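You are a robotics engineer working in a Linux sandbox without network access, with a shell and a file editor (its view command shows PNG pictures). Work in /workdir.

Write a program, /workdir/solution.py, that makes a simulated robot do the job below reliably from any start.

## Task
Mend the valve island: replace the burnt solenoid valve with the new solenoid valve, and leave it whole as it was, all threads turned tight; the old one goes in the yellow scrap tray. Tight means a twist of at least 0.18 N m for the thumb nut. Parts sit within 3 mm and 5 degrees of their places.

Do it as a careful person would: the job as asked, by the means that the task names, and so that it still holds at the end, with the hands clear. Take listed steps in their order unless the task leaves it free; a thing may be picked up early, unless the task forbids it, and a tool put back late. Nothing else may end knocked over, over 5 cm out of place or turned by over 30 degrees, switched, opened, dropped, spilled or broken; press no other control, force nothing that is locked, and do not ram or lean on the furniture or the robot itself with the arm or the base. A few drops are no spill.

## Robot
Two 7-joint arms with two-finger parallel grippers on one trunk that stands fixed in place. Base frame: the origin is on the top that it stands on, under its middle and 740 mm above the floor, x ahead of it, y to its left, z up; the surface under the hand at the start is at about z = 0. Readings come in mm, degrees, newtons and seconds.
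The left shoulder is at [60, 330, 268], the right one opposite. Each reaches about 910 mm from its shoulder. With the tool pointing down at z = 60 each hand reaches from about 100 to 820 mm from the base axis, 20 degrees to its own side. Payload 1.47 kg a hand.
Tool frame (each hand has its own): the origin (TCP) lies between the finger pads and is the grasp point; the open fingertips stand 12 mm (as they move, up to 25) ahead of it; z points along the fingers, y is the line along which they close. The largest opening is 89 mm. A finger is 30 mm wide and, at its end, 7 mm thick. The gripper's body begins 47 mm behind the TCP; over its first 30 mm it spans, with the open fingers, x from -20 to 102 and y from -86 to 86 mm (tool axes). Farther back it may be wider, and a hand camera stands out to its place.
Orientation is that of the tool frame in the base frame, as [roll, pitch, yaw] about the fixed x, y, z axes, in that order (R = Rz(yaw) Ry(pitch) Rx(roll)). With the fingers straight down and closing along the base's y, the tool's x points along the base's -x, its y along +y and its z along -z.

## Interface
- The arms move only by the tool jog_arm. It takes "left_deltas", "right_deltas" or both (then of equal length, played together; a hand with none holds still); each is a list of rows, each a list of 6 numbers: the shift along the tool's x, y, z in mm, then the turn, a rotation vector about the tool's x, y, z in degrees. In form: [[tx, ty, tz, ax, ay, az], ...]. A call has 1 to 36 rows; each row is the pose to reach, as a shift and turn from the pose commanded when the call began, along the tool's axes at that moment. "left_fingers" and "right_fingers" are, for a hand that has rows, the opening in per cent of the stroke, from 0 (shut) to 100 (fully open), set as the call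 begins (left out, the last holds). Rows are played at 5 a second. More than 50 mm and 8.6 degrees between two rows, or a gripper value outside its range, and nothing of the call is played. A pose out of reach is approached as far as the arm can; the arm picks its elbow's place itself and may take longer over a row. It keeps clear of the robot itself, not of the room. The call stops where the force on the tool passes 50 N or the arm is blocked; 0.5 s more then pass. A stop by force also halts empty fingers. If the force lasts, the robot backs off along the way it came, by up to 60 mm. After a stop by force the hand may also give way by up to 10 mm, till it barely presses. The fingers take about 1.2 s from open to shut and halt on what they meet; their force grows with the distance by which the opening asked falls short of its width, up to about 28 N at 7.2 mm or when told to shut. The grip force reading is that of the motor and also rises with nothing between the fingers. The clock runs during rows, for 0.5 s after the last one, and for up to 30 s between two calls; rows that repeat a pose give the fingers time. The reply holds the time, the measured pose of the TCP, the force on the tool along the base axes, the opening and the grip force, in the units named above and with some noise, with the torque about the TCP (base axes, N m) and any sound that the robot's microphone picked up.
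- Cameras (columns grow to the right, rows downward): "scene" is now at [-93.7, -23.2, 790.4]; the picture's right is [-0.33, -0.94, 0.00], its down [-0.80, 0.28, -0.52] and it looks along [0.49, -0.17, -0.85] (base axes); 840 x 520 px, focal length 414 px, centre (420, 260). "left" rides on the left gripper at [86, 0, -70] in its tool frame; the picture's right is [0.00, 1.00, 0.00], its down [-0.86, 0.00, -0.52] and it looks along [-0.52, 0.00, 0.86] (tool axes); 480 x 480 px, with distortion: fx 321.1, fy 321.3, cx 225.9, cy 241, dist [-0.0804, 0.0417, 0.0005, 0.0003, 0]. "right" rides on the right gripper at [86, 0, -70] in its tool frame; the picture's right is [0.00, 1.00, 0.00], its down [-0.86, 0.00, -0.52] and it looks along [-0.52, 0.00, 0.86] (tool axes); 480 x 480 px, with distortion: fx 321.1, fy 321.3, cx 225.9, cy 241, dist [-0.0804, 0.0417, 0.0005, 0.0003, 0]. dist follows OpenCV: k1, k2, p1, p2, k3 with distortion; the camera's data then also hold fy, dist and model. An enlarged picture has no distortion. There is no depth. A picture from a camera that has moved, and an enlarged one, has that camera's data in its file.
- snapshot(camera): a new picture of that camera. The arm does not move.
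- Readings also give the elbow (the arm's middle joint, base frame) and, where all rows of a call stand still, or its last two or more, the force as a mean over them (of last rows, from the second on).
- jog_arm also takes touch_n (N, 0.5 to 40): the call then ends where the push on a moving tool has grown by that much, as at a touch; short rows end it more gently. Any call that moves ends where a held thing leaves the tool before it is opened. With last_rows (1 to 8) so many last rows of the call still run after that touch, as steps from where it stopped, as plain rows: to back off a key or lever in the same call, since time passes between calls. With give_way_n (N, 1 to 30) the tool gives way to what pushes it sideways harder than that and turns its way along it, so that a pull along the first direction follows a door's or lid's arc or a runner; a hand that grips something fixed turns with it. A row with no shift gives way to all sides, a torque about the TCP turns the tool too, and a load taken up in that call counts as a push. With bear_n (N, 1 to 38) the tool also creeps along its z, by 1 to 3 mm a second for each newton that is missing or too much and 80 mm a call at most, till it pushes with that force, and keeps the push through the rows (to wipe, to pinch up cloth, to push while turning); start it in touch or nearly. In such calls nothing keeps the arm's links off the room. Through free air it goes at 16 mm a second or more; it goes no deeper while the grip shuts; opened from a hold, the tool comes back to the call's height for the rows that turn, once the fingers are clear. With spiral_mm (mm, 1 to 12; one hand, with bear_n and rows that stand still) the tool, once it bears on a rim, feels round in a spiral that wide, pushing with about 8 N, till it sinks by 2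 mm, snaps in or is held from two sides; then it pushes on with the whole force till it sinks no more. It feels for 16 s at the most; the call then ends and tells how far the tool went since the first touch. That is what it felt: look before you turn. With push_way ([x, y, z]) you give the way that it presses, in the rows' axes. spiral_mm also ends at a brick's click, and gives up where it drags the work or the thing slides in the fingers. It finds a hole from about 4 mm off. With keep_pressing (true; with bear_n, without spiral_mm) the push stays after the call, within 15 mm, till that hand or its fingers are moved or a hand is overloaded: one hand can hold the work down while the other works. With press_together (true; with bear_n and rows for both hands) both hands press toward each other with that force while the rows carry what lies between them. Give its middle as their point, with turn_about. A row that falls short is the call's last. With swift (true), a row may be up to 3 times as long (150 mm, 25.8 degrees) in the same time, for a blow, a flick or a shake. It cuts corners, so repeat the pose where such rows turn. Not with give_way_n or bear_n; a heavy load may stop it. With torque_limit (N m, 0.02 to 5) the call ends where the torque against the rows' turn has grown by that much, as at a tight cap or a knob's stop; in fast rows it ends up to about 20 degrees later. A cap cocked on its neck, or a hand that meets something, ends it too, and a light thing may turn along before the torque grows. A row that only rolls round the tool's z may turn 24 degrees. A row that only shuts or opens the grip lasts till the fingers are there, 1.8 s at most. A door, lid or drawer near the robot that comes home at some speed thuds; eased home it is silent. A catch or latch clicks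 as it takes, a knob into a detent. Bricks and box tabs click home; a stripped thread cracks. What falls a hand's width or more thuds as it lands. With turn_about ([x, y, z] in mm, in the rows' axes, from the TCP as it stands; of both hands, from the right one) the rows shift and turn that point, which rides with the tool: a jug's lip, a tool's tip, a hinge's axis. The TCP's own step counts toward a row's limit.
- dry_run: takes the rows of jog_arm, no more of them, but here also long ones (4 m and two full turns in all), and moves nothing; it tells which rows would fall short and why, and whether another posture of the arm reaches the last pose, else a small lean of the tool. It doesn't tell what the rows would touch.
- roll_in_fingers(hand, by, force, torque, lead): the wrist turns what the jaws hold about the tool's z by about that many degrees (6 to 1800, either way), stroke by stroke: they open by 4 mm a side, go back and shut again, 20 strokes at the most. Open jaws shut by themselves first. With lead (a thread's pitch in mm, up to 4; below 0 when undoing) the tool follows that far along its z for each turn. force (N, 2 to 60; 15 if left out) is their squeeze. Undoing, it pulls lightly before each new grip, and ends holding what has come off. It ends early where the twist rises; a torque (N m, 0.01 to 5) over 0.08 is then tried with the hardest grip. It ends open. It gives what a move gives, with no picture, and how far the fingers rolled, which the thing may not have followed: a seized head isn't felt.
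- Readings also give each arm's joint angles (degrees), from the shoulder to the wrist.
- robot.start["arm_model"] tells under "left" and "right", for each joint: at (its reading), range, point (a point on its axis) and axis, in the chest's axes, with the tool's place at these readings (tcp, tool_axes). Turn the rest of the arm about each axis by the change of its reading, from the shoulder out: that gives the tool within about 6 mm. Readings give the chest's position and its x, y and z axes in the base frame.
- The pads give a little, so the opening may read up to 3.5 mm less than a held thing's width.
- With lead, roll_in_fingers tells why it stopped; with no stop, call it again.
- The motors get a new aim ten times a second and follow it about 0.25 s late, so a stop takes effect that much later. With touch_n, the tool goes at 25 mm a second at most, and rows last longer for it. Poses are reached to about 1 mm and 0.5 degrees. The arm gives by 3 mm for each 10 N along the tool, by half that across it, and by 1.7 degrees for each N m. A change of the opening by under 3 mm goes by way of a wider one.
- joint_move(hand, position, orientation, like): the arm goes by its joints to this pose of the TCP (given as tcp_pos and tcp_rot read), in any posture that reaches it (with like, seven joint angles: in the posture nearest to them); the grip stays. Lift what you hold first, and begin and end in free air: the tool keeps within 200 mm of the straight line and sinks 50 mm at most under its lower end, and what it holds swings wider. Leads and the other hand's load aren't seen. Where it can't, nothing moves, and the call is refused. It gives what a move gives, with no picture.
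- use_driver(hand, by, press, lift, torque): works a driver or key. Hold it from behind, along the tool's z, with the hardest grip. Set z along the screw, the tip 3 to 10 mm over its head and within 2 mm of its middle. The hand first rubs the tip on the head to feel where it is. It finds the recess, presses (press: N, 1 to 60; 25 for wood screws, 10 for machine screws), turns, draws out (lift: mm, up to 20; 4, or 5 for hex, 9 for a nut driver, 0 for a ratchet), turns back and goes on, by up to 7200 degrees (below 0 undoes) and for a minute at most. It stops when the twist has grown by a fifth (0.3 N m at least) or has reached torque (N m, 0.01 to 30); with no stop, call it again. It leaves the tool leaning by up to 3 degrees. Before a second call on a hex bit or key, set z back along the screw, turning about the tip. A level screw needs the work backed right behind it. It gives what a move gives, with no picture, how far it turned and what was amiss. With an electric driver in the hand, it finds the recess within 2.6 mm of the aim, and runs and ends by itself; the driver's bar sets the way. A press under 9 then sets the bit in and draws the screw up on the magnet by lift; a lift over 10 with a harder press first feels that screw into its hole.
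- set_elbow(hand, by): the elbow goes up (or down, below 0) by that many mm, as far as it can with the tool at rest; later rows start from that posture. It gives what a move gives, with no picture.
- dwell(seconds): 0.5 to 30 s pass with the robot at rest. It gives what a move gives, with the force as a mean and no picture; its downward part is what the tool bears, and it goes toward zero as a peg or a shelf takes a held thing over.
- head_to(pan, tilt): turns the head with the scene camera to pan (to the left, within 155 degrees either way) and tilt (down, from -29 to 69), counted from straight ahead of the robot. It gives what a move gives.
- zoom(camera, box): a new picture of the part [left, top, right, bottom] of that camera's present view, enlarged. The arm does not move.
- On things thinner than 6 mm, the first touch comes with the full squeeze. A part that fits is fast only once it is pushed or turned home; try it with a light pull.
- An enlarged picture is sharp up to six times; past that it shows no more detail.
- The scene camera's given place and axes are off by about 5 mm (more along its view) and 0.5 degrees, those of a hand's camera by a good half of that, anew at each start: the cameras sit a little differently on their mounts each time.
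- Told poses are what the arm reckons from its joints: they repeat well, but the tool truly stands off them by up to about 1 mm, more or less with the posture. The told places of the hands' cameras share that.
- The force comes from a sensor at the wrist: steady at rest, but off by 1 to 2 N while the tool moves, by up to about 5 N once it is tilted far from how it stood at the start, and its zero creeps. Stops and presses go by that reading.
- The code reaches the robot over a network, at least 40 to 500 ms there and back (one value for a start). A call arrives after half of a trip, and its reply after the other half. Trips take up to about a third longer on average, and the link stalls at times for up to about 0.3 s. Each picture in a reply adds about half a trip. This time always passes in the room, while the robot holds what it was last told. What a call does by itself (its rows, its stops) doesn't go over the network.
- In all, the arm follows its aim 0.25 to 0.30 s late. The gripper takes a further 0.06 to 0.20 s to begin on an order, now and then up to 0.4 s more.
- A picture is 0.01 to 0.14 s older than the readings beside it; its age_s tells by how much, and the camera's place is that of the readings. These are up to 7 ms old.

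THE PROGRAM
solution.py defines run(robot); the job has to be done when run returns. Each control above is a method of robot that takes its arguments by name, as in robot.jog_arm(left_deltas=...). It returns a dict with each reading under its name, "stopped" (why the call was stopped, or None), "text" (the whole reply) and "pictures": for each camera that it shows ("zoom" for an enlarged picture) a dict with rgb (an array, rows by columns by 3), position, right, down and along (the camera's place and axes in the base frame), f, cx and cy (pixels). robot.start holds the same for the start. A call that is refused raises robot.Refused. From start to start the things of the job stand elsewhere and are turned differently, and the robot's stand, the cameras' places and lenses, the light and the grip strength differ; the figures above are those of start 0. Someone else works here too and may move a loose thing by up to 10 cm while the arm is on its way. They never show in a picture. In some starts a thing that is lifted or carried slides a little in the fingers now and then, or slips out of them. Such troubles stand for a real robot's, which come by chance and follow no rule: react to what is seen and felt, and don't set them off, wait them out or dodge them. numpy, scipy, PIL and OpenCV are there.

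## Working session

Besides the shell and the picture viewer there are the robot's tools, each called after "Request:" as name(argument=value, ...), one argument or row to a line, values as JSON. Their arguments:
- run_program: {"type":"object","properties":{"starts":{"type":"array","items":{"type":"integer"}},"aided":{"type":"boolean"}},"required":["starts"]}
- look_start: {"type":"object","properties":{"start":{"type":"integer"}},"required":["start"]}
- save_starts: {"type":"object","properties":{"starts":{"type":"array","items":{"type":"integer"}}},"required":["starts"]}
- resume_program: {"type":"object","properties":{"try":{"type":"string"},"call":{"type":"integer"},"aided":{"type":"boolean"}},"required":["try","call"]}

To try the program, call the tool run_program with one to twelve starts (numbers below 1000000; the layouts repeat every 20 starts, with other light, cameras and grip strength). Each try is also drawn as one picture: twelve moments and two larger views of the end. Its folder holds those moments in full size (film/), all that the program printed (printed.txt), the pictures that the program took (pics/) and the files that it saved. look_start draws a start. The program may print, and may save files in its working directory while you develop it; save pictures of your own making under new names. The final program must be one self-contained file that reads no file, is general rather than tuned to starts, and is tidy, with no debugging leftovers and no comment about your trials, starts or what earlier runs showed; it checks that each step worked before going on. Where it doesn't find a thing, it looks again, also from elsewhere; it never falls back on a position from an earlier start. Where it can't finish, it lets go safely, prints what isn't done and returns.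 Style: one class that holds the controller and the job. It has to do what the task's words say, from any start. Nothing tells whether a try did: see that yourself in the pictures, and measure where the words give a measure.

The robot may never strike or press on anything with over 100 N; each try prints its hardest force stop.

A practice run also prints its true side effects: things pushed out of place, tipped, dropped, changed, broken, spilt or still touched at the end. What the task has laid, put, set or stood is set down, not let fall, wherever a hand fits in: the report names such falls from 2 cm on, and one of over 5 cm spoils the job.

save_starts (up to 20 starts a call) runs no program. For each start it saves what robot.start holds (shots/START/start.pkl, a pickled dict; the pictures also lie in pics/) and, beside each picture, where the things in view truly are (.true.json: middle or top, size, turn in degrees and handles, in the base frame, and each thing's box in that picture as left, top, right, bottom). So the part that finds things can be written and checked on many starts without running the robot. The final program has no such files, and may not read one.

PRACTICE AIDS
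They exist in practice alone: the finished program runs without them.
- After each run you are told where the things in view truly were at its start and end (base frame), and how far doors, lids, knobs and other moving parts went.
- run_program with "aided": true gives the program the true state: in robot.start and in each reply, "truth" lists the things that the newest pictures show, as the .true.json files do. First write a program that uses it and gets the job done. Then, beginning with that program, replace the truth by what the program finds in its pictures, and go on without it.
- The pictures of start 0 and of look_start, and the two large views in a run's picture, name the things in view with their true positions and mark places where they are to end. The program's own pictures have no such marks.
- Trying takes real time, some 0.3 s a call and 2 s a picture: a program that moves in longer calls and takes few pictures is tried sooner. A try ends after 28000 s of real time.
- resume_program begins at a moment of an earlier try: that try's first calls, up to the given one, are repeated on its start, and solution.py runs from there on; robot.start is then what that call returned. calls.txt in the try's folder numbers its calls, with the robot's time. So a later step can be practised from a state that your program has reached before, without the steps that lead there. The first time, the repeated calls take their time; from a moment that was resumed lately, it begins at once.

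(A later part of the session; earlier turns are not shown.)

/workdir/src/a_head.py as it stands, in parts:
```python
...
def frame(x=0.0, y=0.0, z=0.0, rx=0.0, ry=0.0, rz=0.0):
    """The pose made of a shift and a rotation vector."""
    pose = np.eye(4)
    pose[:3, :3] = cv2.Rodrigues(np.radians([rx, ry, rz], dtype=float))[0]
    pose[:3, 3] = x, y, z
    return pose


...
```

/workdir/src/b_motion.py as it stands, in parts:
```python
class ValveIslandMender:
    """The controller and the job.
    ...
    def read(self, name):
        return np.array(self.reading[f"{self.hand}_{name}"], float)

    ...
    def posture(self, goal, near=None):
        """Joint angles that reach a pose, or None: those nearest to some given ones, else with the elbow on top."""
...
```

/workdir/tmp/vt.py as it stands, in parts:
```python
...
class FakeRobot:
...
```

```bash
cd /workdir && cat > tmp/t3.py <<'EOF'
exec(open('/workdir/tmp/vt.py').read())
m=ValveIslandMender(FakeRobot(13)); m.hand='right'
for k in m.robot.start['arm_model']['right']['range']: print(k,end='')
m.robot.start['arm_model']['right']['range']=[[-400,400]]*7
WRIST_TURN=400
print()
for z in (39,100,300):
  for r in (160,180,200,220,250,300,600,700):
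    print(z,r,m.posture(frame(60+r,-330,z)@DOWN))
for hd in (0,45,90,120):
  for t in (15,30,-15,-30): print(hd,t,m.posture(frame(60+260,-330,39,rz=hd)@frame(ry=-t)@DOWN))
EOF
python3 tmp/t3.py; grep -h "out of reach" runs/014*/log.txt | cut -c1-200; for s in 3 4 7 9 12 21; do grep -A14 '^#2[35] ' runs/014_start$s/log.txt | grep -E 'joint angles|tcp_pos' | tr '\n' ' '; echo; done
```

```text
[-175.0, 175.0][-116.0, 118.0][-175.0, 175.0][-3.0, 181.0][-175.0, 175.0][-95.0, 178.0][-175.0, 175.0]
39 160 [ -0.01 -54.47   0.   190.98   0.    43.48  -0.02]
39 180 [ -0.01 -41.93   0.   186.74   0.    35.18  -0.01]
39 200 [ -0.01 -33.12   0.   182.73   0.    30.38  -0.01]
39 220 [ -0.01 -26.32   0.   178.83   0.    27.48  -0.01]
39 250 [ -0.01 -18.28   0.   173.06   0.    25.21  -0.01]
39 300 [ -0.01  -7.91   0.   163.46   0.    24.44  -0.01]
39 600 [-0.   38.19  0.   95.38 -0.01 46.42 -0.  ]
39 700 [-0.   60.97  0.   54.67 -0.01 64.34 -0.  ]
100 160 [ -0.01 -71.57   0.   184.75   0.    66.81  -0.02]
100 180 [ -0.01 -60.55   0.   181.75   0.    58.79  -0.01]
100 200 [ -0.01 -51.25   0.   178.48   0.    52.76  -0.01]
100 220 [ -0.01 -43.42   0.   175.13   0.    48.28  -0.01]
100 250 [ -0.01 -33.64   0.   169.96   0.    43.67  -0.01]
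100 300 [ -0.01 -20.73   0.   160.98  -0.    39.74  -0.01]
100 600 [-0.   32.48  0.   93.76 -0.01 53.75 -0.  ]
100 700 [-0.   57.16  0.   51.45 -0.01 71.38 -0.  ]
300 160 [ -0.02 -66.59   0.   150.35  -0.    96.23  -0.02]
300 180 [ -0.01 -62.     0.   149.06  -0.    92.93  -0.02]
300 200 [ -0.01 -57.42   0.   147.53  -0.    89.89  -0.01]
300 220 [ -0.01 -52.91   0.   145.78  -0.    87.13  -0.01]
300 250 [ -0.01 -46.19   0.   142.7   -0.    83.48  -0.01]
300 300 [ -0.01 -35.45   0.   136.61  -0.    78.83  -0.01]
300 600 [-0.   25.82  0.   70.71 -0.01 83.46 -0.  ]
300 700 None
0 15 [  0.   -20.84   0.   183.16   0.03   2.67  -0.03]
0 30 [ -0.03  -3.8    0.   190.37  -0.03 -36.58   0.  ]
0 -15 [ -0.01  -5.71   0.   158.11  -0.    42.59  -0.01]
0 -30 [ -0.01   6.31   0.   144.83  -0.01  58.84  -0.  ]
45 15 [  1.06 -19.22   0.   176.67  42.17  15.52 -84.06]
45 30 [  -5.72  -18.37    0.    175.55   83.46   22.92 -129.54]
45 -15 [  5.59  -7.91   0.   161.01 -14.96  39.55 -26.8 ]
45 -30 [ 11.72   2.82   0.   149.93 -19.66  54.64 -17.94]
90 15 [  -6.71  -13.61    0.    168.38   30.35   30.58 -123.7 ]
90 30 [ -17.67   -6.85    0.    162.78   44.18   43.18 -145.51]
90 -15 [  6.68 -13.62   0.   168.38 -30.35  30.58 -56.33]
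90 -30 [ 17.64  -6.87   0.   162.78 -44.19  43.18 -34.52]
120 15 [  -6.72   -9.51    0.    163.1    20.08   37.2  -143.91]
120 30 [ -14.75    0.22    0.    153.59   26.96   51.54 -156.42]
120 -15 [  2.5  -17.79   0.   174.06 -39.55  21.17 -80.71]
120 -30 [ 12.88 -15.23   0.   172.29 -67.08  31.25 -45.89]
left hand out of reach, approached as far as the arm can: row 2 (row 2: joint 2, 4 at its end (1 is at the shoulder); short by 4.0 mm and 0.0 degrees)
right hand out of reach, approached as far as the arm can: row 3 (row 3: joint 2, 4 at its end (1 is at the shoulder); short by 20.0 mm and 0.0 degrees)
right hand out of reach, approached as far as the arm can: row 5 (row 5: joint 2, 4 at its end (1 is at the shoulder); short by 3.0 mm and 0.0 degrees)
left_tcp_pos: [283.2, 161.3, 589.9] left_joint angles: [23.3, -14.1, 9.1, 65.9, 2.7, 127.9, -146.1] right_tcp_pos: [238.4, -213.6, 150.1] left_tcp_pos: [283.3, 161.4, 589.9] left_joint angles: [23.3, -14.1, 9.1, 66.0, 2.7, 127.9, -146.2] right_tcp_pos: [237.9, -213.4, 50.2] 
left_tcp_pos: [251.0, 125.2, 590.1] left_joint angles: [41.5, -13.7, 3.6, 65.6, 1.1, 128.0, -134.2] right_tcp_pos: [238.4, -283.4, 149.8] left_tcp_pos: [251.0, 125.3, 590.1] left_joint angles: [41.5, -13.7, 3.6, 65.6, 1.1, 128.0, -134.2] right_tcp_pos: [238.1, -282.9, 49.7] 
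left_tcp_pos: [240.5, 116.5, 589.5] left_joint angles: [43.1, -14.0, 4.4, 66.1, 1.4, 127.8, -131.9] right_tcp_pos: [217.4, -221.0, 150.5] left_tcp_pos: [240.6, 116.6, 589.5] left_joint angles: [43.1, -14.0, 4.4, 66.1, 1.4, 127.8, -131.9] right_tcp_pos: [216.6, -220.6, 51.3] 
left_tcp_pos: [308.4, 201.2, 589.8] left_joint angles: [8.5, -14.2, 12.4, 65.8, 3.9, 128.1, -157.1] right_tcp_pos: [167.8, -214.5, 150.1] left_tcp_pos: [308.4, 201.5, 589.9] left_joint angles: [8.5, -14.3, 12.4, 65.8, 3.9, 128.1, -157.1] right_tcp_pos: [168.5, -212.9, 70.7] 
left_tcp_pos: [211.6, 256.1, 149.5] left_joint angles: [46.2, -73.5, -20.8, 175.5, -20.5, 77.7, -90.4] right_tcp_pos: [249.3, -123.8, 589.6] left_tcp_pos: [212.4, 255.8, 50.1] left_joint angles: [71.4, -115.4, -86.4, 181.3, -86.0, 115.3, -62.2] right_tcp_pos: [249.4, -123.9, 589.5] 
left_tcp_pos: [249.7, 124.4, 590.1] left_joint angles: [40.3, -13.8, 4.7, 65.8, 1.4, 127.9, -134.3] right_tcp_pos: [239.7, -283.5, 149.8] left_tcp_pos: [249.9, 124.4, 590.0] left_joint angles: [40.3, -13.8, 4.7, 65.8, 1.4, 127.9, -134.3] right_tcp_pos: [239.8, -284.2, 50.3] 
```

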